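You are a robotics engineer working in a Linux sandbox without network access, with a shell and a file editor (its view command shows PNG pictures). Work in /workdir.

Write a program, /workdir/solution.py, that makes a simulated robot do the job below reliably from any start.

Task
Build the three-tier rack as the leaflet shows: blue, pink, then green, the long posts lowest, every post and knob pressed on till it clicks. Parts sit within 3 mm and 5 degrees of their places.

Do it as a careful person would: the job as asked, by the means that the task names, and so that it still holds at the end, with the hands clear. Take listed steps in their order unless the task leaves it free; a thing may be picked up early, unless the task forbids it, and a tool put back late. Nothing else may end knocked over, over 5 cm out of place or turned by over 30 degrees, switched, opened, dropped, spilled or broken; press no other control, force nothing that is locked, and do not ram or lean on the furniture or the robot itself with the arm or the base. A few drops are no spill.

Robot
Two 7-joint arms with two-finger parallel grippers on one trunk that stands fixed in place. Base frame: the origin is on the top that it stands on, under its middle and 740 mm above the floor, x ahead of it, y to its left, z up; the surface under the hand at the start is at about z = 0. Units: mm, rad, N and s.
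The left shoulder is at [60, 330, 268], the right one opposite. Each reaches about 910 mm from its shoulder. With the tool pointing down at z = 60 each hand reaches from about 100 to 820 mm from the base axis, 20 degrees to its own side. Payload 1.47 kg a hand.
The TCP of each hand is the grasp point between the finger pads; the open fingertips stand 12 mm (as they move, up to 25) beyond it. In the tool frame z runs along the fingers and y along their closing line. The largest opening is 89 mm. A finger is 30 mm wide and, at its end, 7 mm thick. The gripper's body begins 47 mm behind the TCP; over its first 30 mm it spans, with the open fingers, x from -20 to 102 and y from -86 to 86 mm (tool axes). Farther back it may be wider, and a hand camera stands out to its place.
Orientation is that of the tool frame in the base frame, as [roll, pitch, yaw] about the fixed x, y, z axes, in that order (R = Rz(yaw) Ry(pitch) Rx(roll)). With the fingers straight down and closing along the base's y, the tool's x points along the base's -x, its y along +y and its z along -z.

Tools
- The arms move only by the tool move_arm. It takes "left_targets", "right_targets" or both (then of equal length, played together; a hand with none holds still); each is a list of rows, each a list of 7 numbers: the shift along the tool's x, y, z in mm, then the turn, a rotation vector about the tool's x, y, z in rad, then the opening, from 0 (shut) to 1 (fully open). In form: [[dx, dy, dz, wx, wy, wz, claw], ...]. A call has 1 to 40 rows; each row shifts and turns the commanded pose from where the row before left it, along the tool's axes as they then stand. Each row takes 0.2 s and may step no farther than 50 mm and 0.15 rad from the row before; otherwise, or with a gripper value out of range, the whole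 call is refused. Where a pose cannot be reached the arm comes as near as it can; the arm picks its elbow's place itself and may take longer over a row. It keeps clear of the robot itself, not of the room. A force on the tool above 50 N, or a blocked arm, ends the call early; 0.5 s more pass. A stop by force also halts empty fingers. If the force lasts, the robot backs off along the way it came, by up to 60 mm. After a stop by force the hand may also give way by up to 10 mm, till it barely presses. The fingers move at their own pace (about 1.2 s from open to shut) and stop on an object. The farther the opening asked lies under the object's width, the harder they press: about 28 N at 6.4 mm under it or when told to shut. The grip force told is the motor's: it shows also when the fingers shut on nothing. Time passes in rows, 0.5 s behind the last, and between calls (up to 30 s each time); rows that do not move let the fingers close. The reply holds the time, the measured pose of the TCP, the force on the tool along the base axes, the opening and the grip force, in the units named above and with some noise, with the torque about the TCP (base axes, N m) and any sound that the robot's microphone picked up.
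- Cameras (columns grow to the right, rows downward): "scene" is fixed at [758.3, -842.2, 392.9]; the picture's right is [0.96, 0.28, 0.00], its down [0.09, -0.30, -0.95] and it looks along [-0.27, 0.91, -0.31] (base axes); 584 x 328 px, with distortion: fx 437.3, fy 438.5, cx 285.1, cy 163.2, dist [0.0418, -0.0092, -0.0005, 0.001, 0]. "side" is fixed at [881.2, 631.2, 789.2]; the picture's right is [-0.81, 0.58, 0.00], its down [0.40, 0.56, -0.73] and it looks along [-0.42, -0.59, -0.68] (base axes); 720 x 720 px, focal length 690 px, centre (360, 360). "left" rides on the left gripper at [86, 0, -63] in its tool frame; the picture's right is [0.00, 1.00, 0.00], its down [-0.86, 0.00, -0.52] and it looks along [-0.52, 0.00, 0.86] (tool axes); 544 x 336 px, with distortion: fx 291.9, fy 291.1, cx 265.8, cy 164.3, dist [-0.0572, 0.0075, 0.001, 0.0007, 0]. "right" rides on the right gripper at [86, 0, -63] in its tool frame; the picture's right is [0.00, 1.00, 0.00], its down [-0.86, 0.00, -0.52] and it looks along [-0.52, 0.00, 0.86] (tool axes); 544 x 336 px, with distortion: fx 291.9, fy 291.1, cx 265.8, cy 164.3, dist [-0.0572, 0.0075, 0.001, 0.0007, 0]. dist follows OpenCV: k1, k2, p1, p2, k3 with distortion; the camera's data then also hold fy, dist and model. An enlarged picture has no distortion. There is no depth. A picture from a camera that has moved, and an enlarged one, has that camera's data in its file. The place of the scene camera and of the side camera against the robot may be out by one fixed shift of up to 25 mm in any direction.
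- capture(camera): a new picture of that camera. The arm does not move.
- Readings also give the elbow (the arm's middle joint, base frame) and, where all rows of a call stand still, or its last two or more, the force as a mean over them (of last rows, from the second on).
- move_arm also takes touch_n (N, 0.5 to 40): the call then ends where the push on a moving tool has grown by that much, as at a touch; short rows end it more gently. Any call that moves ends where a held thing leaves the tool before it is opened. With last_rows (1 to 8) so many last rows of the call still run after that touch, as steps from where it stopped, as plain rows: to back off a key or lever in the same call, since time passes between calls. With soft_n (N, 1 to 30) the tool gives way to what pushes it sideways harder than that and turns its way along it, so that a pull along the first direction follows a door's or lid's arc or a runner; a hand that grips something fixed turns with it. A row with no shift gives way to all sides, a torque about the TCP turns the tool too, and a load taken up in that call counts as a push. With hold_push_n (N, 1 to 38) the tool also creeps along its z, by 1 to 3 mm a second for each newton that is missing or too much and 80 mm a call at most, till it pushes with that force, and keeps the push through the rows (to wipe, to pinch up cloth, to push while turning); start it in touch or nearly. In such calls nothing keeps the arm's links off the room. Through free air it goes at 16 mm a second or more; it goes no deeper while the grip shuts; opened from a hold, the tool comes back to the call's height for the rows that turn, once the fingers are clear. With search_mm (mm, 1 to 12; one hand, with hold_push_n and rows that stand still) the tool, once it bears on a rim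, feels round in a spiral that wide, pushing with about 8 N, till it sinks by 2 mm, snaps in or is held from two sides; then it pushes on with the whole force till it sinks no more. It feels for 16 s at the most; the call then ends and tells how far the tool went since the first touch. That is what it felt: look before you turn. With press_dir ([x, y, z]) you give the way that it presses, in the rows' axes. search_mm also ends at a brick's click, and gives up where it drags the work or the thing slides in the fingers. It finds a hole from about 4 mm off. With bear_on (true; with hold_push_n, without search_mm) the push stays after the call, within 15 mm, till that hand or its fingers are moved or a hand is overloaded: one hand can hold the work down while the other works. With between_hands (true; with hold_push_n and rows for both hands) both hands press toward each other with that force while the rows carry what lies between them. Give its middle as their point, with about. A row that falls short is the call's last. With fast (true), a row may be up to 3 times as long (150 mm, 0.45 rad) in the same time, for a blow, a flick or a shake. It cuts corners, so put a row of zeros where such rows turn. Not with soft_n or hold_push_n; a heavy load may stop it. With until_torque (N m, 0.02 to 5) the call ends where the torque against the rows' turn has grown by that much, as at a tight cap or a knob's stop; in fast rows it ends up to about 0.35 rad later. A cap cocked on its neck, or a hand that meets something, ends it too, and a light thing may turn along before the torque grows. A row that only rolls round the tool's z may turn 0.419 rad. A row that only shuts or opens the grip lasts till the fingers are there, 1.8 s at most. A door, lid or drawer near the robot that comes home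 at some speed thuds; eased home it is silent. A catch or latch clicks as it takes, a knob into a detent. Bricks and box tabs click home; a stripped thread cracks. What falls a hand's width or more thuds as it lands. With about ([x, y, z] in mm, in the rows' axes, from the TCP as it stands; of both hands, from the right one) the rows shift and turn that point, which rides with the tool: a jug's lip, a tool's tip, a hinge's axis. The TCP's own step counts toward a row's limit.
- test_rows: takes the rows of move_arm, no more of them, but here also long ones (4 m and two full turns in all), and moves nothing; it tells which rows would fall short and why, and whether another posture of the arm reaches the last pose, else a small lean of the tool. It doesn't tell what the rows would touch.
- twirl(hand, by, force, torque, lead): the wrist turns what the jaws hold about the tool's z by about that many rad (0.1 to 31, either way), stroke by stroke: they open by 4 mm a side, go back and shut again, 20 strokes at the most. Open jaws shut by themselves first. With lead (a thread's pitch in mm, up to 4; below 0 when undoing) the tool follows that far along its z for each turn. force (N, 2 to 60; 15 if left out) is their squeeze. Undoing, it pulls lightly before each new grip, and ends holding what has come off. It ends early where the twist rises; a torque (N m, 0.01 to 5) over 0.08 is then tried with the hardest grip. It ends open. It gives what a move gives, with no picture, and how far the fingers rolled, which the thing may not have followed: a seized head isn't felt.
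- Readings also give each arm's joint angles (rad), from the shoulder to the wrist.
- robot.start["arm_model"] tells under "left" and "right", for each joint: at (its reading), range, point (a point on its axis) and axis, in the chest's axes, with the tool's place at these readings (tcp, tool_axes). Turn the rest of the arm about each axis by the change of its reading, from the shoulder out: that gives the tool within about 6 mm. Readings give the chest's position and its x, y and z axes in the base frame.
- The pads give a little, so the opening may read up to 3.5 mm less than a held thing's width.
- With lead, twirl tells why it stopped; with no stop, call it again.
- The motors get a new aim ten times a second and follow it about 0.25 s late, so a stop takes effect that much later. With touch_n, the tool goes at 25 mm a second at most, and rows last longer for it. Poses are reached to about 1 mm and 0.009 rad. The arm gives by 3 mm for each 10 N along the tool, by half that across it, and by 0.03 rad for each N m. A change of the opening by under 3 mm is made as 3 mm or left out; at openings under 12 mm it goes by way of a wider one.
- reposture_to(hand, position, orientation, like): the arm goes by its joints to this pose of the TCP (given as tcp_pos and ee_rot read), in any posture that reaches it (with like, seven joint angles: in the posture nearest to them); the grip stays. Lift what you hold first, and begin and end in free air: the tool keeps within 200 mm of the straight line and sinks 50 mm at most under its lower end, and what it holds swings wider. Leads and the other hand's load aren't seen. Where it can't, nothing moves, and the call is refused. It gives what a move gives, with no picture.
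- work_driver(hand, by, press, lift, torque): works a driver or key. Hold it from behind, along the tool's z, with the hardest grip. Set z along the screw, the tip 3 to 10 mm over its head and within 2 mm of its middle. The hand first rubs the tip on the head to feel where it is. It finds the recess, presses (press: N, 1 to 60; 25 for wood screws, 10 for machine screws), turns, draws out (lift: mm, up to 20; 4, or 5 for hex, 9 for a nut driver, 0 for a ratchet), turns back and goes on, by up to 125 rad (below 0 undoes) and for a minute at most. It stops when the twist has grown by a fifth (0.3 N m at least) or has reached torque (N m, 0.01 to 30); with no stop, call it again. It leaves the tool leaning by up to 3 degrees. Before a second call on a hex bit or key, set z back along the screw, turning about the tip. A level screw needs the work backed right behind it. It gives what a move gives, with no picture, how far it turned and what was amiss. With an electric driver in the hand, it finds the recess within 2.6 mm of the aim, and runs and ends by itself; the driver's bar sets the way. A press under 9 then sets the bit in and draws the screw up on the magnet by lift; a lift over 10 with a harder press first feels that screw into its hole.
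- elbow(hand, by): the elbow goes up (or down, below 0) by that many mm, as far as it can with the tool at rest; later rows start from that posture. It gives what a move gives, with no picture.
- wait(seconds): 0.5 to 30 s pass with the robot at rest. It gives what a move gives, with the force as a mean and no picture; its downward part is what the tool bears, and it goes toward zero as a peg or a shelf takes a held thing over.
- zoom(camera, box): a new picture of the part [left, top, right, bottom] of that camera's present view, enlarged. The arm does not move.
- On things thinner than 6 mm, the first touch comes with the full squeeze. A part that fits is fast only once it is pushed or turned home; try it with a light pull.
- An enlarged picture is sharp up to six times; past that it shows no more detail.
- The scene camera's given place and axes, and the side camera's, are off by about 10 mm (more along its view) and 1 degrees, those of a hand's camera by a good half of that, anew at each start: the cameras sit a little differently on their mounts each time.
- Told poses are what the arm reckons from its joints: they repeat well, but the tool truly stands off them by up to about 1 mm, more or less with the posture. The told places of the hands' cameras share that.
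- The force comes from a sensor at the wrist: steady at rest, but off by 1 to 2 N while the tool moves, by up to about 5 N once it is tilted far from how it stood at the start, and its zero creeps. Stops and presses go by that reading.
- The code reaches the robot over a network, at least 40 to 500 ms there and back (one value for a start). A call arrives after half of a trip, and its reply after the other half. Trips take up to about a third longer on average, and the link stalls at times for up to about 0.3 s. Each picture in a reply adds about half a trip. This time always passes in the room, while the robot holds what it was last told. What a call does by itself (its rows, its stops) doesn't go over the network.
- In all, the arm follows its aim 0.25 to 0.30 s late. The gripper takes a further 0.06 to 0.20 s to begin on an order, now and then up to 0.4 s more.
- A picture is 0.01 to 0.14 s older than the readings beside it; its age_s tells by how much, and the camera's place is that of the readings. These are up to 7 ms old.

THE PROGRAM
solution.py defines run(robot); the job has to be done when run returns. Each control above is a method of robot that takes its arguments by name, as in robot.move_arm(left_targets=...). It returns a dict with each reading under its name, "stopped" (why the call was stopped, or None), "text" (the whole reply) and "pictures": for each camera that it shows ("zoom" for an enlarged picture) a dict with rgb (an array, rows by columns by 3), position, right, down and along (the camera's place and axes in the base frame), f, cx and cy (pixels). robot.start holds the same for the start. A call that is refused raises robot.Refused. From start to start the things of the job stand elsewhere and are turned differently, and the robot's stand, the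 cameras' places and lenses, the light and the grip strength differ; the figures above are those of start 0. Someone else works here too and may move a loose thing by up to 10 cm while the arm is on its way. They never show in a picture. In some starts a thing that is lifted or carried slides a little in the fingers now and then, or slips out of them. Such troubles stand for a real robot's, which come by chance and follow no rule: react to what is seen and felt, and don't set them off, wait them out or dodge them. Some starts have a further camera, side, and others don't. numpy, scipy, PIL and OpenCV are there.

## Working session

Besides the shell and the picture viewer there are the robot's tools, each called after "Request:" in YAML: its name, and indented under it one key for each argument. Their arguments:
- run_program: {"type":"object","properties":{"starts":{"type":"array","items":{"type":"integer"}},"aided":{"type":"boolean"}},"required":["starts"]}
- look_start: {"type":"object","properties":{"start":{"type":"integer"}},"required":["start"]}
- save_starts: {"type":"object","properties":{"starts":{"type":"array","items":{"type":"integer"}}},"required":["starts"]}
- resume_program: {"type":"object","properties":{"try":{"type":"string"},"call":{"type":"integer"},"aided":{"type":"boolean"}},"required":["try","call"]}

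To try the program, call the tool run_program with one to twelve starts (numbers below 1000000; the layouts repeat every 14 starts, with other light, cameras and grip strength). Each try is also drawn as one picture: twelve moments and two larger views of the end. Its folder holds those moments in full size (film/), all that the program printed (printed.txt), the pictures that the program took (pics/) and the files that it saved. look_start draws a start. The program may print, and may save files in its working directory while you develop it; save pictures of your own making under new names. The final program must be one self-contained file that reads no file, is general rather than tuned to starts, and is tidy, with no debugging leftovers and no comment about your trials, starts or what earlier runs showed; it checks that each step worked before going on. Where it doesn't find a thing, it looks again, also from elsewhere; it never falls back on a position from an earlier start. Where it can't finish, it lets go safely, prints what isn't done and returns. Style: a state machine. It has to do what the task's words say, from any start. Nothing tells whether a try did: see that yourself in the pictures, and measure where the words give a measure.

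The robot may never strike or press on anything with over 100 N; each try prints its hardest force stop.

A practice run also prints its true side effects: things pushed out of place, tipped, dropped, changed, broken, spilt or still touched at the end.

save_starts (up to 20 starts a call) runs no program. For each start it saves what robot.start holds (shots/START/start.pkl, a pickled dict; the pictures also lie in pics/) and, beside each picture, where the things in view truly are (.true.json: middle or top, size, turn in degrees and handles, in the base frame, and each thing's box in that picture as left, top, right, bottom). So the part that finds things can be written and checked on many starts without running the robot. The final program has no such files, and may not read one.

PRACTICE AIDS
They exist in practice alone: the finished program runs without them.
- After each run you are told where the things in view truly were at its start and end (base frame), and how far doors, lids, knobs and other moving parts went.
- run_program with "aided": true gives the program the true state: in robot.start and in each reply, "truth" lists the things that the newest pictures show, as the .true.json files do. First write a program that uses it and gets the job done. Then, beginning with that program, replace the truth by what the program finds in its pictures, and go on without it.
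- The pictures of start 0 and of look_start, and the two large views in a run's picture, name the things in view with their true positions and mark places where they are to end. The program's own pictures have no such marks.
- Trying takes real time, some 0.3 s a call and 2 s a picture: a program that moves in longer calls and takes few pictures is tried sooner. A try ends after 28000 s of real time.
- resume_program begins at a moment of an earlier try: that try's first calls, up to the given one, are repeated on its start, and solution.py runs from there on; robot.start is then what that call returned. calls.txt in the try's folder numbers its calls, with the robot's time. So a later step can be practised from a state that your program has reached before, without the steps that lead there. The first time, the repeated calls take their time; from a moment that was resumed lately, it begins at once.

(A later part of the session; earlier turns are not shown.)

View /workdir/v/a.png

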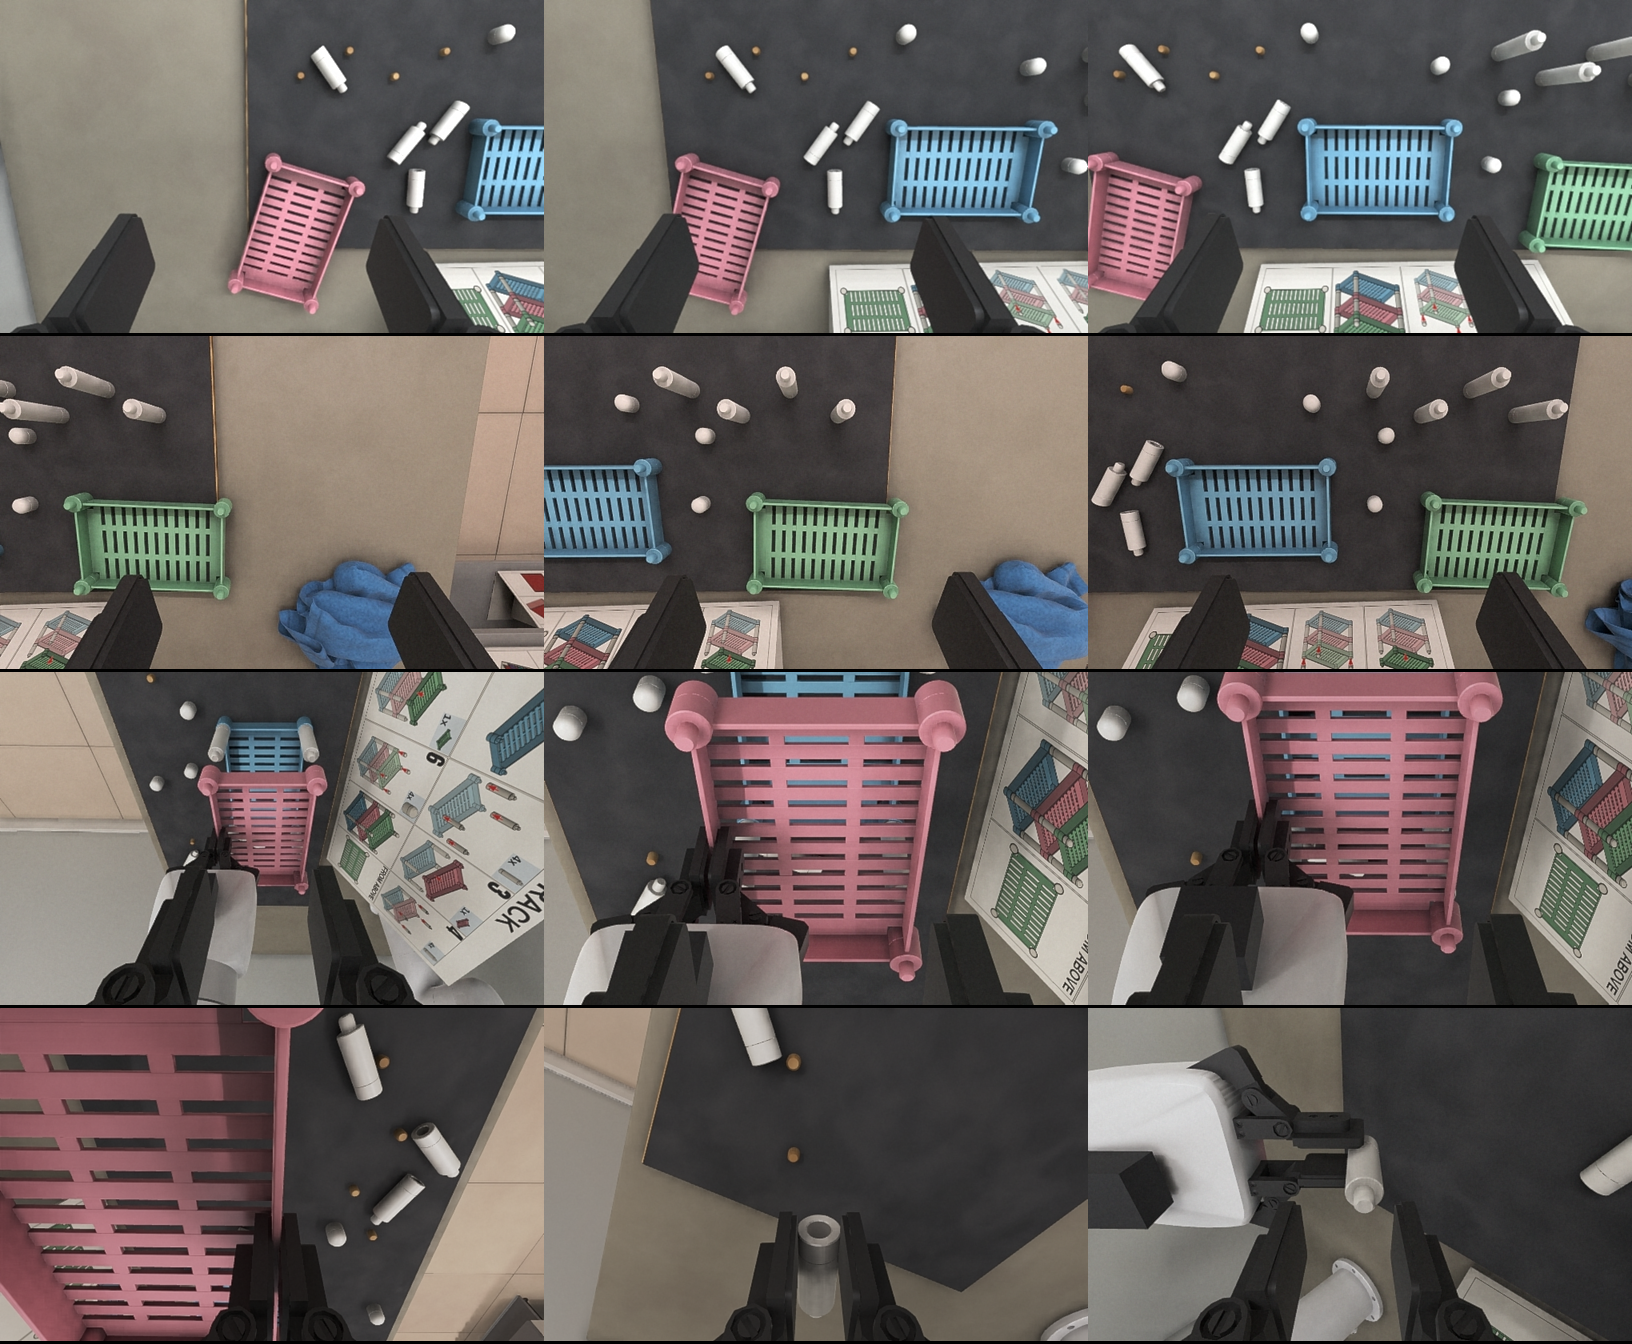

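```bash
cd /workdir; python3 - <<'EOF'
import pickle,numpy as np
from scipy.spatial.transform import Rotation as Rot
np.set_printoptions(precision=4,suppress=True,linewidth=200)
for run in('004_start7','005_start15','005_start23','005_start32'):
  P=pickle.load(open(f'runs/{run}/pics.pkl','rb'))
  for h in('left','right'):
    A=[]
    for z in P:
        if z['cam']==h and z['tag'] in('wide','survey','hover'):
            p,R=z['poses'][h];A.append(np.r_[R.T@(z['position']-p),R.T@z['along'],R.T@z['right']])
    print(run,h,len(A),np.mean(A,0),np.std(A,0)[:5])
P=pickle.load(open(f'runs/003_start7/pics.pkl','rb'))
for z in P:
    if z['cam']=='right' and z['f']>500: print(z['tag'],z['poses']['right'][0],z['position']-[86.2,-0.4,63.05],z['along'],z['right'],Rot.from_matrix(z['poses']['right'][1]).as_euler('xyz'))
EOF
```

```text
004_start7 left 9 [ 86.3319   0.6235 -63.2917  -0.5177   0.0004   0.8556   0.0013   1.       0.0003] [0.2349 0.1625 0.1222 0.0011 0.0008]
004_start7 right 9 [ 86.1056   0.0727 -62.8396  -0.5175   0.0005   0.8557   0.0011   1.       0.0001] [0.0837 0.0867 0.2039 0.0007 0.0007]
005_start15 left 4 [ 86.3693   0.5193 -63.2312  -0.517    0.0009   0.856    0.0001   1.      -0.0011] [0.0687 0.2931 0.1377 0.0004 0.0005]
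005_start15 right 3 [ 86.1882   0.2999 -62.8404  -0.5181   0.0009   0.8553   0.0002   1.      -0.001 ] [0.052  0.2157 0.2253 0.0001 0.0001]
005_start23 left 4 [ 86.2228   0.6542 -63.366   -0.5174  -0.0004   0.8557  -0.       1.       0.0005] [0.1512 0.1668 0.0941 0.0002 0.0005]
005_start23 right 3 [ 86.102    0.1394 -62.6932  -0.5179  -0.0009   0.8555  -0.0001   1.       0.001 ] [0.0903 0.3064 0.1274 0.0003 0.0006]
005_start32 left 4 [ 86.3484   0.5914 -63.4264  -0.5168  -0.0002   0.8561   0.0012   1.       0.0009] [0.2635 0.2241 0.0908 0.0005 0.0001]
005_start32 right 3 [ 85.9151   0.301  -62.8142  -0.5173  -0.0001   0.8559   0.0005   1.       0.0004] [0.1025 0.2154 0.1643 0.0005 0.0004]
hover [ 559.5 -105.5  129.5] [ 559.5  -105.3   129.45] [-0.52    0.0004 -0.8542] [-0.0001 -1.     -0.0003] [-3.141  0.002 -0.002]
held [ 558.3 -105.3  200.1] [ 558.5  -104.9   199.65] [-0.516  -0.0019 -0.8567] [ 0.0073 -1.     -0.0021] [-3.14  -0.002  0.007]
above [355.6 135.4 137.8] [355.2  135.6  137.25] [-0.5184 -0.0008 -0.8551] [-0.0023 -1.      0.0023] [ 3.14   0.    -0.003]
hover [ 529.7 -165.7  129.1] [ 529.4  -165.6   129.45] [-0.5177  0.     -0.8555] [-0.0046 -1.      0.0028] [ 3.138  0.    -0.005]
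held [ 530.  -165.   199.6] [ 530.1  -164.9   199.05] [-0.5194  0.0007 -0.8546] [-0.0012 -1.     -0.0001] [-3.141  0.002 -0.002]
above [467.7 134.6 137.8] [467.6  135.9  137.35] [-0.521  -0.0042 -0.8536] [ 0.0067 -1.      0.0009] [3.1412 0.003  0.006 ]
hover [ 561.  -224.8  130.9] [ 560.4  -224.3   130.75] [-0.5175 -0.0014 -0.8557] [-0.0039 -1.      0.0039] [ 3.138 -0.002 -0.006]
held [ 559.8 -225.3  200.8] [ 559.1  -225.    200.65] [-0.514  -0.0008 -0.8579] [ 0.0055 -1.     -0.0024] [-3.138 -0.005  0.003]
above [354.9 -42.2 138.3] [354.8  -42.2  137.65] [-0.5179 -0.0013 -0.8555] [-0.0027 -1.      0.0031] [ 3.14   0.    -0.003]
hover [ 529.4 -285.5  130.7] [ 529.4  -284.6   130.55] [-0.5166 -0.0061 -0.8562] [ 0.0038 -1.      0.0049] [ 3.138 -0.002  0.004]
held [ 530.8 -285.2  201.1] [ 530.5  -284.5   200.45] [-0.5178 -0.0055 -0.8555] [ 0.0031 -1.      0.0044] [3.138 0.    0.002]
above [468.2 -44.8 137.8] [468.2  -44.5  137.45] [-0.5202 -0.0003 -0.8541] [ 0.0022 -1.     -0.001 ] [-3.14   0.002  0.002]
```

```bash
cd /workdir && ls && cat xlib.py && cat t2.py && cat solution.py
```

```text
__pycache__
mont.py
pics
pk.py
runs
shots
solution.py
start0
t1.py
t2.py
v
xlib.py
import numpy as np, time, pickle
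from scipy.spatial.transform import Rotation as Rot
np.set_printoptions(precision=2,suppress=True,linewidth=200)
def down(yaw):
    return Rot.from_euler('xyz',[np.pi,0,yaw]).as_matrix()
def rv(w): return Rot.from_rotvec(w).as_matrix()
class X:
    def __init__(s,robot):
        s.robot=robot; s.r=robot.start; s.g={h:1.0 if s.r[h+'_grip_width']>80 else (0.0 if s.r[h+'_grasp_force']>5 else s.r[h+'_grip_width']/89) for h in('left','right')}; s.pics=[]; s.verbose=True
    def pose(s,h):
        r=s.r; return np.array(r[h+'_tcp_pos']),Rot.from_euler('xyz',r[h+'_ee_rot']).as_matrix()
    def show(s,h,tag=''):
        r=s.r
        extra={k:v for k,v in r.items() if not k.startswith(('left_','right_','chest')) and k not in('text','truth','pictures','t') and 'joints allow' not in k and v is not None}
        print(tag,'t',r['t'],h,r[h+'_tcp_pos'],r[h+'_ee_rot'],'F',r[h+'_wrist_force'],'T',r[h+'_torque'],'w',r[h+'_grip_width'],r[h+'_grasp_force'],'q',np.round(r[h+'_joint angles'],2),extra)
    def call(s,h,rows,tag='',**kw):
        s.r=s.robot.move_arm(**{h+'_targets':rows},**kw); s.g[h]=rows[-1][6]
        if s.verbose: s.show(h,tag)
        return s.r
    def rows(s,h,p,R=None,g=None,step=40,still=0):
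        p0,R0=s.pose(h); p=np.array(p,float)
        if R is None: R=R0
        if g is None: g=s.g[h]
        w=Rot.from_matrix(R0.T@R).as_rotvec()
        n=int(max(1,np.ceil(np.linalg.norm(p-p0)/step),np.ceil(np.linalg.norm(w)/0.14)))
        rows=[];Rc=R0
        for i in range(n):
            rows.append([*map(float,Rc.T@(p-p0)/n),*map(float,w/n),g]); Rc=Rc@rv(w/n)
        return rows+[[0,0,0,0,0,0,g]]*still
    def move(s,h,p,R=None,g=None,step=40,still=0,tag='',**kw):
        return s.call(h,s.rows(h,p,R,g,step,still),tag=tag+' ->%s'%np.round(p,1),**kw)
    def fine(s,h,p,R,n=2,**kw):
        for i in range(n): s.move(h,p,R,**kw)
    def grip(s,h,g,tag='grip'):
        return s.call(h,[[0,0,0,0,0,0,g]],tag=tag)
    def unwind(s,h,yaw=0.0):
        p,R=s.pose(h); q7=s.r[h+'_joint angles'][6]; sg=1 if h=='left' else -1
        y0=np.arctan2(R[1,0],R[0,0]); d=(yaw-y0+np.pi)%(2*np.pi)-np.pi
        d=min([d,d+2*np.pi,d-2*np.pi],key=lambda d:abs(q7+sg*d))
        n=int(np.ceil(abs(d)/0.4))+1
        s.call(h,[[0,0,0,0,0,float(-d/n),s.g[h]]]*n,tag='unwind')
    def zoom(s,cam,box,tag=''):
        r=s.robot.zoom(camera=cam,box=[int(round(b)) for b in box]); z=dict(r['pictures']['zoom']); z['tag']=tag; z['cam']=cam
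        z['poses']={h:s.pose(h) for h in('left','right')}; z['w']={h:s.r[h+'_grip_width'] for h in('left','right')}; z['q']={h:s.r[h+'_joint angles'] for h in('left','right')}; z['truth']=r.get('truth')
        s.pics.append(z); return z
    def zoom_at(s,cam,P,times,tag=''):
        c0=s.cams[cam]
        if cam in('left','right'):
            p,R=s.pose(cam); q=R.T@(np.array(P)-p)-[86,0,-63]
            c=np.array([[0,1,0],[-.8567,0,-.5157],[-.5157,0,.8567]])@q
        else:
            c=np.array([c0['right'],c0['down'],c0['along']])@(np.array(P)-c0['position'])
        u,v=c0['cx']+c0['f']*c[0]/c[2],c0['cy']+c0['f']*c[1]/c[2]
        H,W=c0['rgb'].shape[:2]; a,b=W/2/times,H/2/times
        u=np.clip(u,a,W-a);v=np.clip(v,b,H-b)
        return s.zoom(cam,[u-a,v-b,u+a,v+b],tag)
    @property
    def cams(s):
        if not hasattr(s,'_c'):
            s._c=dict(s.robot.start['pictures'])
            for c in('left','right','scene','side'):
                if c not in s._c:
                    try: s._c[c]=s.robot.capture(camera=c)['pictures'][c]
                    except Exception: pass
        return s._c
    def save(s): pickle.dump(s.pics,open('pics.pkl','wb'))
import pickle,numpy as np,cv2,sys
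from scipy.spatial.transform import Rotation as Rot
from scipy.optimize import least_squares
np.set_printoptions(precision=3,suppress=True,linewidth=200)
rv=lambda w:Rot.from_rotvec(w).as_matrix()
def outline(profile,eye,step=1.0,creases=()):
    pr=np.array([(0,profile[0][1])]+list(profile)+[(0,profile[-1][1])],float)
    d=np.diff(pr,axis=0); n=np.c_[d[:,1],-d[:,0]]
    rho=np.hypot(*eye[:2]); a0=np.arctan2(eye[1],eye[0])
    X=[];T=[];ID=[]
    for i in range(1,len(pr)-1):
        r,h=pr[i]; a=np.linspace(-np.pi,np.pi,int(2*np.pi*r/step),endpoint=False)
        f=[n[k,0]*(rho*np.cos(a)-r)+n[k,1]*(eye[2]-h)>0 for k in(i-1,i)]
        m=f[0]^f[1] if i-1 not in creases else f[0]|f[1]
        a=a[m]+a0
        X.append(np.c_[r*np.cos(a),r*np.sin(a),h+0*a]);T.append(np.c_[-np.sin(a),np.cos(a),0*a]);ID.append(np.c_[i-1+0*a,a])
        if i<len(pr)-2:
            c=(r-n[i,1]*(eye[2]-h)/n[i,0])/rho
            if abs(c)<1:
                k=int(np.hypot(*d[i])/step); t=(np.arange(k)+.5)/max(k,1); q=pr[i]+t[:,None]*d[i]
                for a in(a0+np.arccos(c),a0-np.arccos(c)):
                    X.append(np.c_[q[:,0]*np.cos(a),q[:,0]*np.sin(a),q[:,1]]);T.append(np.tile([d[i,0]*np.cos(a),d[i,0]*np.sin(a),d[i,1]],(k,1))/np.hypot(*d[i]));ID.append(np.c_[i-1+t,a+0*t])
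    return np.vstack(X),np.vstack(T),np.vstack(ID)
def hid_cyl(X,e,r,h0,h1):
    d=e-X; a=(d[:,:2]**2).sum(1); b=(X[:,:2]*d[:,:2]).sum(1); c=(X[:,:2]**2).sum(1)-r*r
    D=b*b-a*c; s=np.sqrt(np.maximum(D,0)); t0=(-b-s)/a;t1=(-b+s)/a
    u=(h0-X[:,2])/d[:,2];v=(h1-X[:,2])/d[:,2]
    return (D>0)&(np.maximum(np.maximum(t0,np.minimum(u,v)),0)<np.minimum(t1,np.maximum(u,v)))
def hid_box(X,e,lo,hi):
    d=e-X; u=(np.array(lo)-X)/d;v=(np.array(hi)-X)/d
    return np.maximum(np.minimum(u,v).max(1),0)<np.maximum(u,v).min(1)
def proj(z,Rc,pc,X):
    c=(X-pc)@Rc; return np.c_[z['cx']+z['f']*c[:,0]/c[:,2],z['cy']+z['f']*c[:,1]/c[:,2]]-0.5
def edges(z,uv,n,L):
    if 'im' not in z: z['im']=cv2.GaussianBlur(z['rgb'].astype('f4'),(0,0),.8)
    s=np.arange(-L-2,L+2.1,.5); t=np.c_[-n[:,1],n[:,0]]
    pr=0
    for k in(-2,-1,0,1,2):
        q=(uv+k*t)[:,None]+s[None,:,None]*n[:,None]
        pr=pr+cv2.remap(z['im'],q.astype('f4'),None,cv2.INTER_LINEAR,borderMode=cv2.BORDER_REPLICATE)/5
    g=np.linalg.norm(pr[:,4:]-pr[:,:-4],axis=2)/2; s=s[2:-2]
    pk=(g[:,1:-1]>=g[:,:-2])&(g[:,1:-1]>g[:,2:])
    k=np.argmax(pk*g[:,1:-1]*np.exp(-.5*(s[1:-1]/L)**2),1)+1; i=np.arange(len(k))
    a,b,c=g[i,k-1],g[i,k],g[i,k+1]
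    return s[k]+.25*(a-c)/np.minimum(a-2*b+c,-1e-6),b*pk[i,k-1]
def shift(z,uv,n,L):
    im=cv2.GaussianBlur(z['rgb'].astype('f4'),(0,0),1.5); gx=cv2.Sobel(im,-1,1,0)/8;gy=cv2.Sobel(im,-1,0,1)/8
    gx=np.pad(gx,((L,L),(L,L),(0,0)));gy=np.pad(gy,((L,L),(L,L),(0,0)))
    S=0
    for (u,v),m in zip(np.round(uv).astype(int),n):
        a=gx[v:v+2*L+1,u:u+2*L+1];b=gy[v:v+2*L+1,u:u+2*L+1]
        g=np.linalg.norm(a*m[0]+b*m[1],axis=2)-np.linalg.norm(a*m[1]-b*m[0],axis=2); S=S+np.sqrt(np.maximum(g,0))
    v,u=np.unravel_index(np.argmax(S),S.shape); return np.array([u-L,v-L])
if __name__=='__main__':
    P=pickle.load(open(sys.argv[1]+'/pics.pkl','rb')); C0=np.array([410,float(sys.argv[2]),12])
    CAMR=np.array([[0,1,0],[-.8567,0,-.5158],[-.5158,0,.8567]]).T; CAMP=np.array([86.2,-0.0,-63.3])
    for z in P[10:13]+P[60:63]:
        if z['cam'] in z['poses']:
            p,R=z['poses'][z['cam']]; print(z['cam'],R.T@(z['position']-p),(R.T@np.array([z['right'],z['down'],z['along']]).T).T.ravel())
    SG=np.array([(1,1),(-1,1),(-1,-1),(1,-1)])
    def profs(d): return [[(d[2],0),(d[2],26-d[3]),(d[2]-d[3],26)],[(d[4],26),(d[4],d[7]-d[5]),(d[6],d[7])]]
    for h in('right','left'):
        Z=[z for z in P if z['cam']==h and z['tag'][0]=='c']; nv=len(Z)//4
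        d0=np.array([57,92,10.5,.8,5,1.5,3.8,36])
        x=np.zeros(7+6+8+3*nv)
        def cam(x,i):
            z=Z[i];Rc=np.array([z['right'],z['down'],z['along']]).T;Rc=Rot.from_matrix(Rc).as_matrix()
            return Rc@rv(x[3:6]/100),z['position']+Rc@x[:3]+x[21+i//4*3:24+i//4*3]
        for it,(L,sig) in enumerate([(5,.5),(4,.5),(3,.5),(2.5,.5),(2.5,.001),(2.5,.5)]):
            M=[];Ro=rv(x[10:13]/100);po=C0+x[7:10];d=d0+x[13:21];vis=[]
            for i,z in enumerate(Z):
                Rc,pc=cam(x,i);k=int(z['tag'][1]);c=np.r_[SG[k]*d[:2],0];e=Ro.T@(pc-po)
                A=[]
                for j,pr in enumerate(profs(d)):
                    X,T,ID=outline(pr,e-c,.8,creases=(2,) if j else ())
                    ok=~hid_cyl(X,e-c,*((5.6,26,36.5) if j==0 else (10,0,25)))
                    X=X+c
                    for s in(1,-1): ok&=~hid_box(X,e,[s*57-2.5,-92,-1],[s*57+2.5,92,24.5])&~hid_box(X,e,[-57,s*92-2.5,-1],[57,s*92+2.5,24.5])
                    ok&=~hid_box(X,e,[-57,-92,-1],[57,92,20])
                    A.append(np.c_[X,T,ID,j+0*X[:,0]][ok])
                A=np.vstack(A);X=A[:,:3]@Ro.T+po;uv=proj(z,Rc,pc,X);t=proj(z,Rc,pc,X+.1*A[:,3:6]@Ro.T)-uv
                n=np.c_[t[:,1],-t[:,0]];n/=np.linalg.norm(n,axis=1)[:,None]
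                ok=(uv>3).all(1)&(uv<[540,329]).all(1);A=A[ok];uv=uv[ok];n=n[ok]
                if len(uv)<40: continue
                if it<2 or it>3: uv=uv+shift(z,uv,n,90 if it==0 else 25)
                s,g=edges(z,uv,n,L);ok=g>3;q=uv+s[:,None]*n
                if np.mean(ok&(abs(s)<2))<.55: continue
                m=np.c_[n,-(n*(q+.5-[z['cx'],z['cy']])).sum(1)/z['f']];m/=np.linalg.norm(m,axis=1)[:,None]
                M.append((i,k,A[ok],m[ok]))
                if it==5:
                    im=cv2.resize(z['rgb'],None,fx=2,fy=2)
                    for a,b in zip(uv[ok],q[ok]): cv2.circle(im,tuple(np.round(a*2+.5).astype(int)),1,(255,0,0),-1);cv2.circle(im,tuple(np.round(b*2+.5).astype(int)),1,(255,255,0),-1)
                    vis.append(cv2.getRectSubPix(im,(400,400),tuple(uv.mean(0)*2)))
            def res(x,split=False):
                Ro=rv(x[10:13]/100);po=C0+x[7:10];d=d0+x[13:21];pr=np.array(profs(d));r=[]
                for i,k,A,m in M:
                    Rc,pc=cam(x,i);j=A[:,8].astype(int);i0=np.minimum(A[:,6].astype(int),1);t=(A[:,6]-i0)[:,None]
                    q=pr[j,i0]*(1-t)+pr[j,i0+1]*t
                    X=np.c_[q[:,0]*np.cos(A[:,7]),q[:,0]*np.sin(A[:,7]),q[:,1]]+np.r_[SG[k]*d[:2],0]
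                    r.append((((X@Ro.T+po-pc)@Rc)*m).sum(1))
                if split: return r
                r=np.concatenate(r);c=[1,.3,.15,.1,.1,.1][it]
                return np.r_[np.sign(r)*c*np.sqrt(np.log1p((r/c)**2))/.3,x[21:]/sig,x[13:21]/(.01 if it<2 else 2),x[6]]
            x=least_squares(res,x,max_nfev=15).x
            r=res(x,True)
            if it>=4: print(h,it,len(M),'cam',x[:6],'tier',x[7:13],'dims',d0+x[13:21],'mad',np.median(abs(np.concatenate(r))))
        print(x[21:].reshape(-1,3).T); print(np.array([np.median(abs(a)) for a in r]))
        cv2.imwrite('v/%s.png'%h,np.vstack([np.hstack(vis[k:k+4]) for k in(0,8,16)])[...,::-1])
import sys; sys.path.insert(0,'/workdir')
from xlib import *
CAMR=np.array([[0,1,0],[-.8567,0,-.5157],[-.5157,0,.8567]]).T
def look(P,yaw,slant,dist):
    R=down(yaw)@rv([0,np.radians(31-slant),0])
    cam=np.array(P)-dist*(R@CAMR[:,2])
    return cam-R@[86,0,-63],R
def run(robot):
    x=X(robot); D=down(0); t0=time.time()
    def truth(name): return [t for t in x.r['truth'] if name in t['name']]
    T0=robot.start['truth']; first=lambda n:[t for t in T0 if n in t['name']]
    def fresh(name):
        r=robot.capture(camera='side' if 'side' in x.cams else 'scene'); a=[t for t in r['truth'] if name in t['name']]
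        print('TRUTH',[(t['centre'],t['yaw'],t['tilt'],t['foot_top_z']) for t in a]); return a
    def corners(t):
        R=rv([0,0,np.radians(t['yaw'])]); return [np.array(t['centre'])+R@[a,b,0] for a,b in[(92,57),(92,-57),(-92,57),(-92,-57)]]
    def rel(h,d,**kw):
        p,R=x.pose(h); n=int(np.ceil(np.linalg.norm(d)/40)); x.call(h,[[*map(float,R.T@d/n),0,0,0,x.g[h]]]*n,**kw)
    try:
        x.move('left',[480,350,330]); x.unwind('left')
        x.move('right',[480,-300,330]); x.unwind('right')
        for h,s in(('left',1),('right',-1)):
            for y in(420,250,80):
                x.move(h,*look([420,y*s,12],0,12,370),still=2); x.zoom(h,[0,0,544,336],'survey')
            x.move(h,[480,350*s,330],D)
        h='right'; B=first('blue')[0]
        for k,(t,c) in enumerate(zip(first('long'),corners(B))):
            a,b=t['centre'][:2]
            x.fine(h,[a,b,130],D,g=.45,still=2)
            x.move(h,[a,b,80],D,touch_n=5)
            x.grip(h,0)
            x.move(h,[a,b,200],D)
            x.move(h,[c[0],c[1],200],D)
            x.fine(h,[c[0],c[1],80+36+3],D,still=2)
            fresh('long')
            x.move(h,[c[0],c[1],80+26-2],D,step=2,touch_n=4,tag='touch')
            if x.pose(h)[0][2]>111: x.call(h,[[0,0,0,0,0,0,0]]*5,hold_push_n=38,search_mm=5,tag='search')
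            else:
                for F in(12,18,24,30,38):
                    x.call(h,[[0,0,0,0,0,0,0]]*5,hold_push_n=F,tag='press%d'%F)
                    if 'heard' in x.r: break
            x.grip(h,.45)
            x.move(h,[c[0],c[1],200],D)
        B=fresh('blue')[0];t=fresh('pink')[0]; h='left'
        yaw=np.radians((t['yaw']+45)%180-45); Rz=rv([0,0,yaw]); c=np.array(t['centre'])
        g=c+Rz@[0,-57,0]; g[2]=12+6+25
        x.fine(h,g+[0,0,60],down(yaw),g=.25,still=2); x.move(h,g,down(yaw),touch_n=5); x.grip(h,0)
        x.move(h,g+[0,0,130],down(yaw)); fresh('pink'); x.zoom(h,[0,0,544,336],'heldtier')
        yaw=np.radians(B['yaw']); Rz=rv([0,0,yaw]); g=np.array(B['centre'])+Rz@[0,-57,0]; g[2]=43+96
        x.move(h,g+[0,0,34],down(yaw)); x.fine(h,g+[0,0,14],down(yaw),still=2); fresh('pink')
        C=np.array(B['centre'])+[0,0,110]
        x.move('right',*look(C,-np.pi/2,45,380),still=2); x.zoom('right',[0,0,544,336],'obs'); x.zoom_at('right',C,2.2,'obs')
        x.move(h,g-[0,0,2],down(yaw),step=2,touch_n=4,tag='touch'); x.zoom_at('right',C,2.2,'obs')
        if x.pose(h)[0][2]>g[2]+5: x.call(h,[[0,0,0,0,0,0,0]]*5,hold_push_n=10,search_mm=5,tag='search')
        fresh('pink')
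        x.grip(h,.25); x.move(h,g+[0,0,60],down(yaw)); fresh('pink'); x.grip(h,0)
        x.move('right',[480,-350,330],D)
        for c in corners(B):
            x.fine(h,[c[0],c[1],185],D)
            x.move(h,[c[0],c[1],165],D,step=2,touch_n=4,tag='touch')
            for F in(12,18,24,30,38):
                x.call(h,[[0,0,0,0,0,0,0]]*5,hold_push_n=F,tag='press%d'%F)
                if 'heard' in x.r: break
            rel(h,np.array([0,0,25.]))
            fresh('pink')
        t=max(fresh('short'),key=lambda t:t['centre'][1]); c=np.array(t['centre'])
        t=min(first('short'),key=lambda t:np.linalg.norm(c-t['centre']))
        yaw=np.radians((t['yaw']+90)%180-90); sg=np.sign(np.cos(yaw-np.radians(t['yaw'])));u=np.array([np.cos(np.radians(t['yaw'])),np.sin(np.radians(t['yaw'])),0])
        g=c-25*u; g[2]=12+2+25
        x.move(h,[g[0],g[1],190],down(yaw),g=.35);x.fine(h,g+[0,0,45],down(yaw),still=2); x.zoom(h,[0,0,544,336],'hover')
        x.move(h,g,down(yaw),touch_n=4);x.grip(h,0); x.move(h,g+[0,0,100],down(yaw)); x.zoom(h,[0,0,544,336],'held')
        q=np.sqrt(.5); U=np.array([0,-q,q]); zA=np.array([0,-q,-q]); xA=sg*U; RA=np.c_[xA,np.cross(zA,xA),zA]
        H=np.array([430,B['centre'][1]+250,140.])
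        x.move(h,H,D); x.fine(h,H-25*U-17.5*zA,RA,still=2)
        xB=np.array([1.,0,0]);RB=np.c_[xB,np.cross(-U,xB),-U]
        x.move('right',[480,0,330],D,g=.4)
        x.fine('right',H+U*70,RB,still=2); x.zoom('right',[0,0,544,336],'hand')
        x.move('right',H+U*20,RB,touch_n=4); x.grip('right',0); x.zoom_at('scene',H,3,'ho');
        if 'side' in x.cams: x.zoom_at('side',H,3,'ho')
        x.grip('left',.4); rel('left',-zA*50); x.zoom('right',[0,0,544,336],'hand2'); fresh('short')
    finally: x.save(); print('real',time.time()-t0)
```

View /workdir/start0/pics/000_side.png

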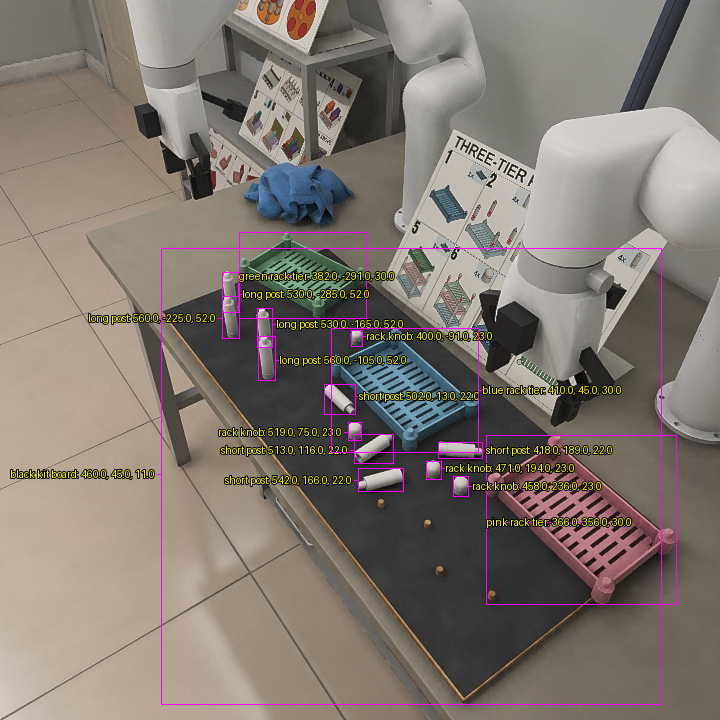

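```bash
cd /workdir && cat pk.py && python3 pk.py v/a.png 3 005_start7:survey 005_start32:survey; ls shots/0 shots/0/pics; python3 - <<'E'
import json,glob,numpy as np
for s in range(14):
    T={}
    for f in glob.glob('shots/%d/pics/*.true.json'%s):
        d=json.load(open(f)); d=d if isinstance(d,list) else d.get('things',d)
        for t in d: T[(t['name'],tuple(np.round(t['centre'])))]=t
    if s==0: print(list(T.values())[0], list(T.values())[3])
    print(s,' '.join('%s(%d,%d,%d|%d)'%(k[0].replace('rack ','')[:2],*k[1],t['yaw']) for k,t in sorted(T.items()) if 'long' not in k[0] and 'board' not in k[0]))
E
```

```text
import pickle,sys,numpy as np,cv2
ims=[]
for a in sys.argv[3:]:
    run,tag,*idx=a.split(':'); P=[z for z in pickle.load(open(f'runs/{run}/pics.pkl','rb')) if z['tag']==tag]
    if idx: P=[P[int(i)] for i in idx[0].split(',')]
    for z in P:
        im=np.zeros((336,544,3),'u1'); r=z['rgb']; s=min(336/r.shape[0],544/r.shape[1]); r=cv2.resize(r,None,fx=s,fy=s,interpolation=cv2.INTER_AREA); im[:r.shape[0],:r.shape[1]]=r; ims.append(im)
c=int(sys.argv[2]); ims+=[0*ims[0]]*(-len(ims)%c)
cv2.imwrite(sys.argv[1],np.vstack([np.hstack(ims[i:i+c]) for i in range(0,len(ims),c)])[...,::-1])
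shots/0:
pics
start.pkl

shots/0/pics:
000_left.json
000_left.png
000_left.true.json
000_right.json
000_right.png
000_right.true.json
000_scene.json
000_scene.png
000_scene.true.json
000_side.json
000_side.png
000_side.true.json
{'name': 'pink rack tier', 'centre': [366.0, 356.0, 30.0], 'size': [205.0, 135.0, 36.0], 'yaw': -90.0, 'tilt': 0, 'foot_top_z': [12.0, 48.0], 'box': [214, -15, 447, 89]} {'name': 'long post', 'centre': [530.0, -165.0, 52.0], 'size': [19.0, 19.0, 80.0], 'yaw': -90.0, 'tilt': 0, 'foot_top_z': [12.0, 92.0]}
0 bl(410,45,30|90) gr(382,-291,30|105) pi(366,356,30|-90) kn(400,-91,23|73) kn(458,236,23|70) kn(471,194,23|82) kn(519,75,23|-141) sh(418,189,22|139) sh(502,13,22|93) sh(513,116,22|-175) sh(542,166,22|-17)
1 bl(410,-55,30|90) gr(342,-392,30|32) pi(390,225,30|90) kn(518,-167,23|22) kn(518,101,23|85) kn(531,-73,23|26) kn(593,-48,23|-160) sh(439,87,22|-24) sh(512,279,22|118) sh(571,144,22|-119) sh(597,201,22|-46)
2 bl(410,45,30|90) gr(356,-316,30|-25) pi(330,367,30|-14) kn(391,-84,23|12) kn(495,213,23|176) kn(553,-33,23|166) kn(557,145,23|158) sh(424,186,22|-179) sh(494,350,22|81) sh(560,195,42|-90) sh(560,247,22|-163)
3 bl(410,-55,30|90) gr(390,-397,30|86) pi(390,225,30|90) kn(376,-192,23|164) kn(409,-254,23|-122) kn(492,154,23|-13) kn(492,218,23|-127) sh(403,82,22|-11) sh(512,14,22|-35) sh(566,81,22|14) sh(569,-32,22|50) th(169,11,133|91)
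4 bl(410,-5,30|90) gr(348,-353,30|76) pi(390,275,30|90) kn(408,-154,23|-84) kn(496,-186,23|164) kn(513,282,23|-178) kn(550,-113,23|99) sh(437,134,22|-161) sh(516,91,22|-26) sh(533,136,22|-127) sh(570,312,22|-66) th(165,3,133|92)
5 bl(410,-5,30|90) gr(372,-349,30|-64) pi(404,302,30|-1) kn(445,194,23|173) kn(515,91,23|-143) kn(518,-58,23|112) kn(541,6,23|146) sh(526,-127,22|-24) sh(528,142,22|-38) sh(557,186,22|28) sh(590,231,22|-35)
6 bl(410,-55,30|90) gr(433,-295,30|-87) pi(384,261,30|75) kn(341,92,23|123) kn(517,17,23|167) kn(524,-55,23|145) kn(574,-102,23|95) sh(481,78,22|127) sh(493,238,21|44) sh(525,203,21|-97) sh(592,264,22|-89) th(170,-39,133|89)
7 bl(410,45,30|90) gr(376,-254,30|-5) pi(390,325,30|90) kn(382,-83,23|92) kn(539,133,23|-22) kn(542,27,23|-152) kn(575,197,23|61) sh(498,319,22|-156) sh(510,181,22|-51) sh(573,278,22|81) sh(580,155,22|116)
8 bl(410,-55,30|90) gr(364,-404,30|-59) pi(390,225,30|90) kn(395,73,23|-27) kn(509,-26,23|-25) kn(520,46,23|-28) kn(580,93,23|-100) sh(494,165,22|9) sh(521,-87,22|-94) sh(523,108,22|52) sh(575,52,22|132)
9 bl(410,45,30|90) gr(361,-269,30|87) pi(315,380,30|163) kn(418,-107,23|77) kn(505,-120,23|168) kn(543,-29,23|145) kn(579,132,23|179) sh(379,213,22|-177) sh(447,231,22|-35) sh(470,183,22|147) sh(535,338,22|-143) th(166,4,133|91)
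10 bl(410,-5,30|90) gr(345,-300,30|178) pi(341,303,30|-3) kn(447,163,23|-87) kn(527,-66,23|80) kn(531,49,23|2) kn(583,-81,23|127) sh(372,186,22|102) sh(527,263,22|117) sh(544,145,21|-172) sh(587,287,22|-130) th(175,-5,133|90)
11 bl(410,-55,30|90) gr(360,-400,30|122) pi(338,260,30|-175) kn(494,100,23|-135) kn(514,-51,23|23) kn(560,-163,23|46) kn(571,-11,23|6) sh(430,98,22|78) sh(485,274,22|-21) sh(514,-131,22|134) sh(539,108,22|-111) th(175,-55,133|90)
12 bl(410,45,30|90) gr(361,-329,30|-8) pi(390,325,30|90) kn(359,194,23|-151) kn(520,-107,23|74) kn(528,-67,23|-72) kn(551,49,23|-93) sh(495,238,22|43) sh(509,109,22|-102) sh(523,317,22|-21) sh(525,153,22|129)
13 bl(410,-55,30|90) gr(336,-401,30|-72) pi(390,225,30|90) kn(477,-203,23|170) kn(530,45,23|-126) kn(563,-125,23|-62) kn(592,153,23|125) sh(445,73,22|-81) sh(489,197,21|-143) sh(559,-60,22|-76) sh(604,82,22|146)
```

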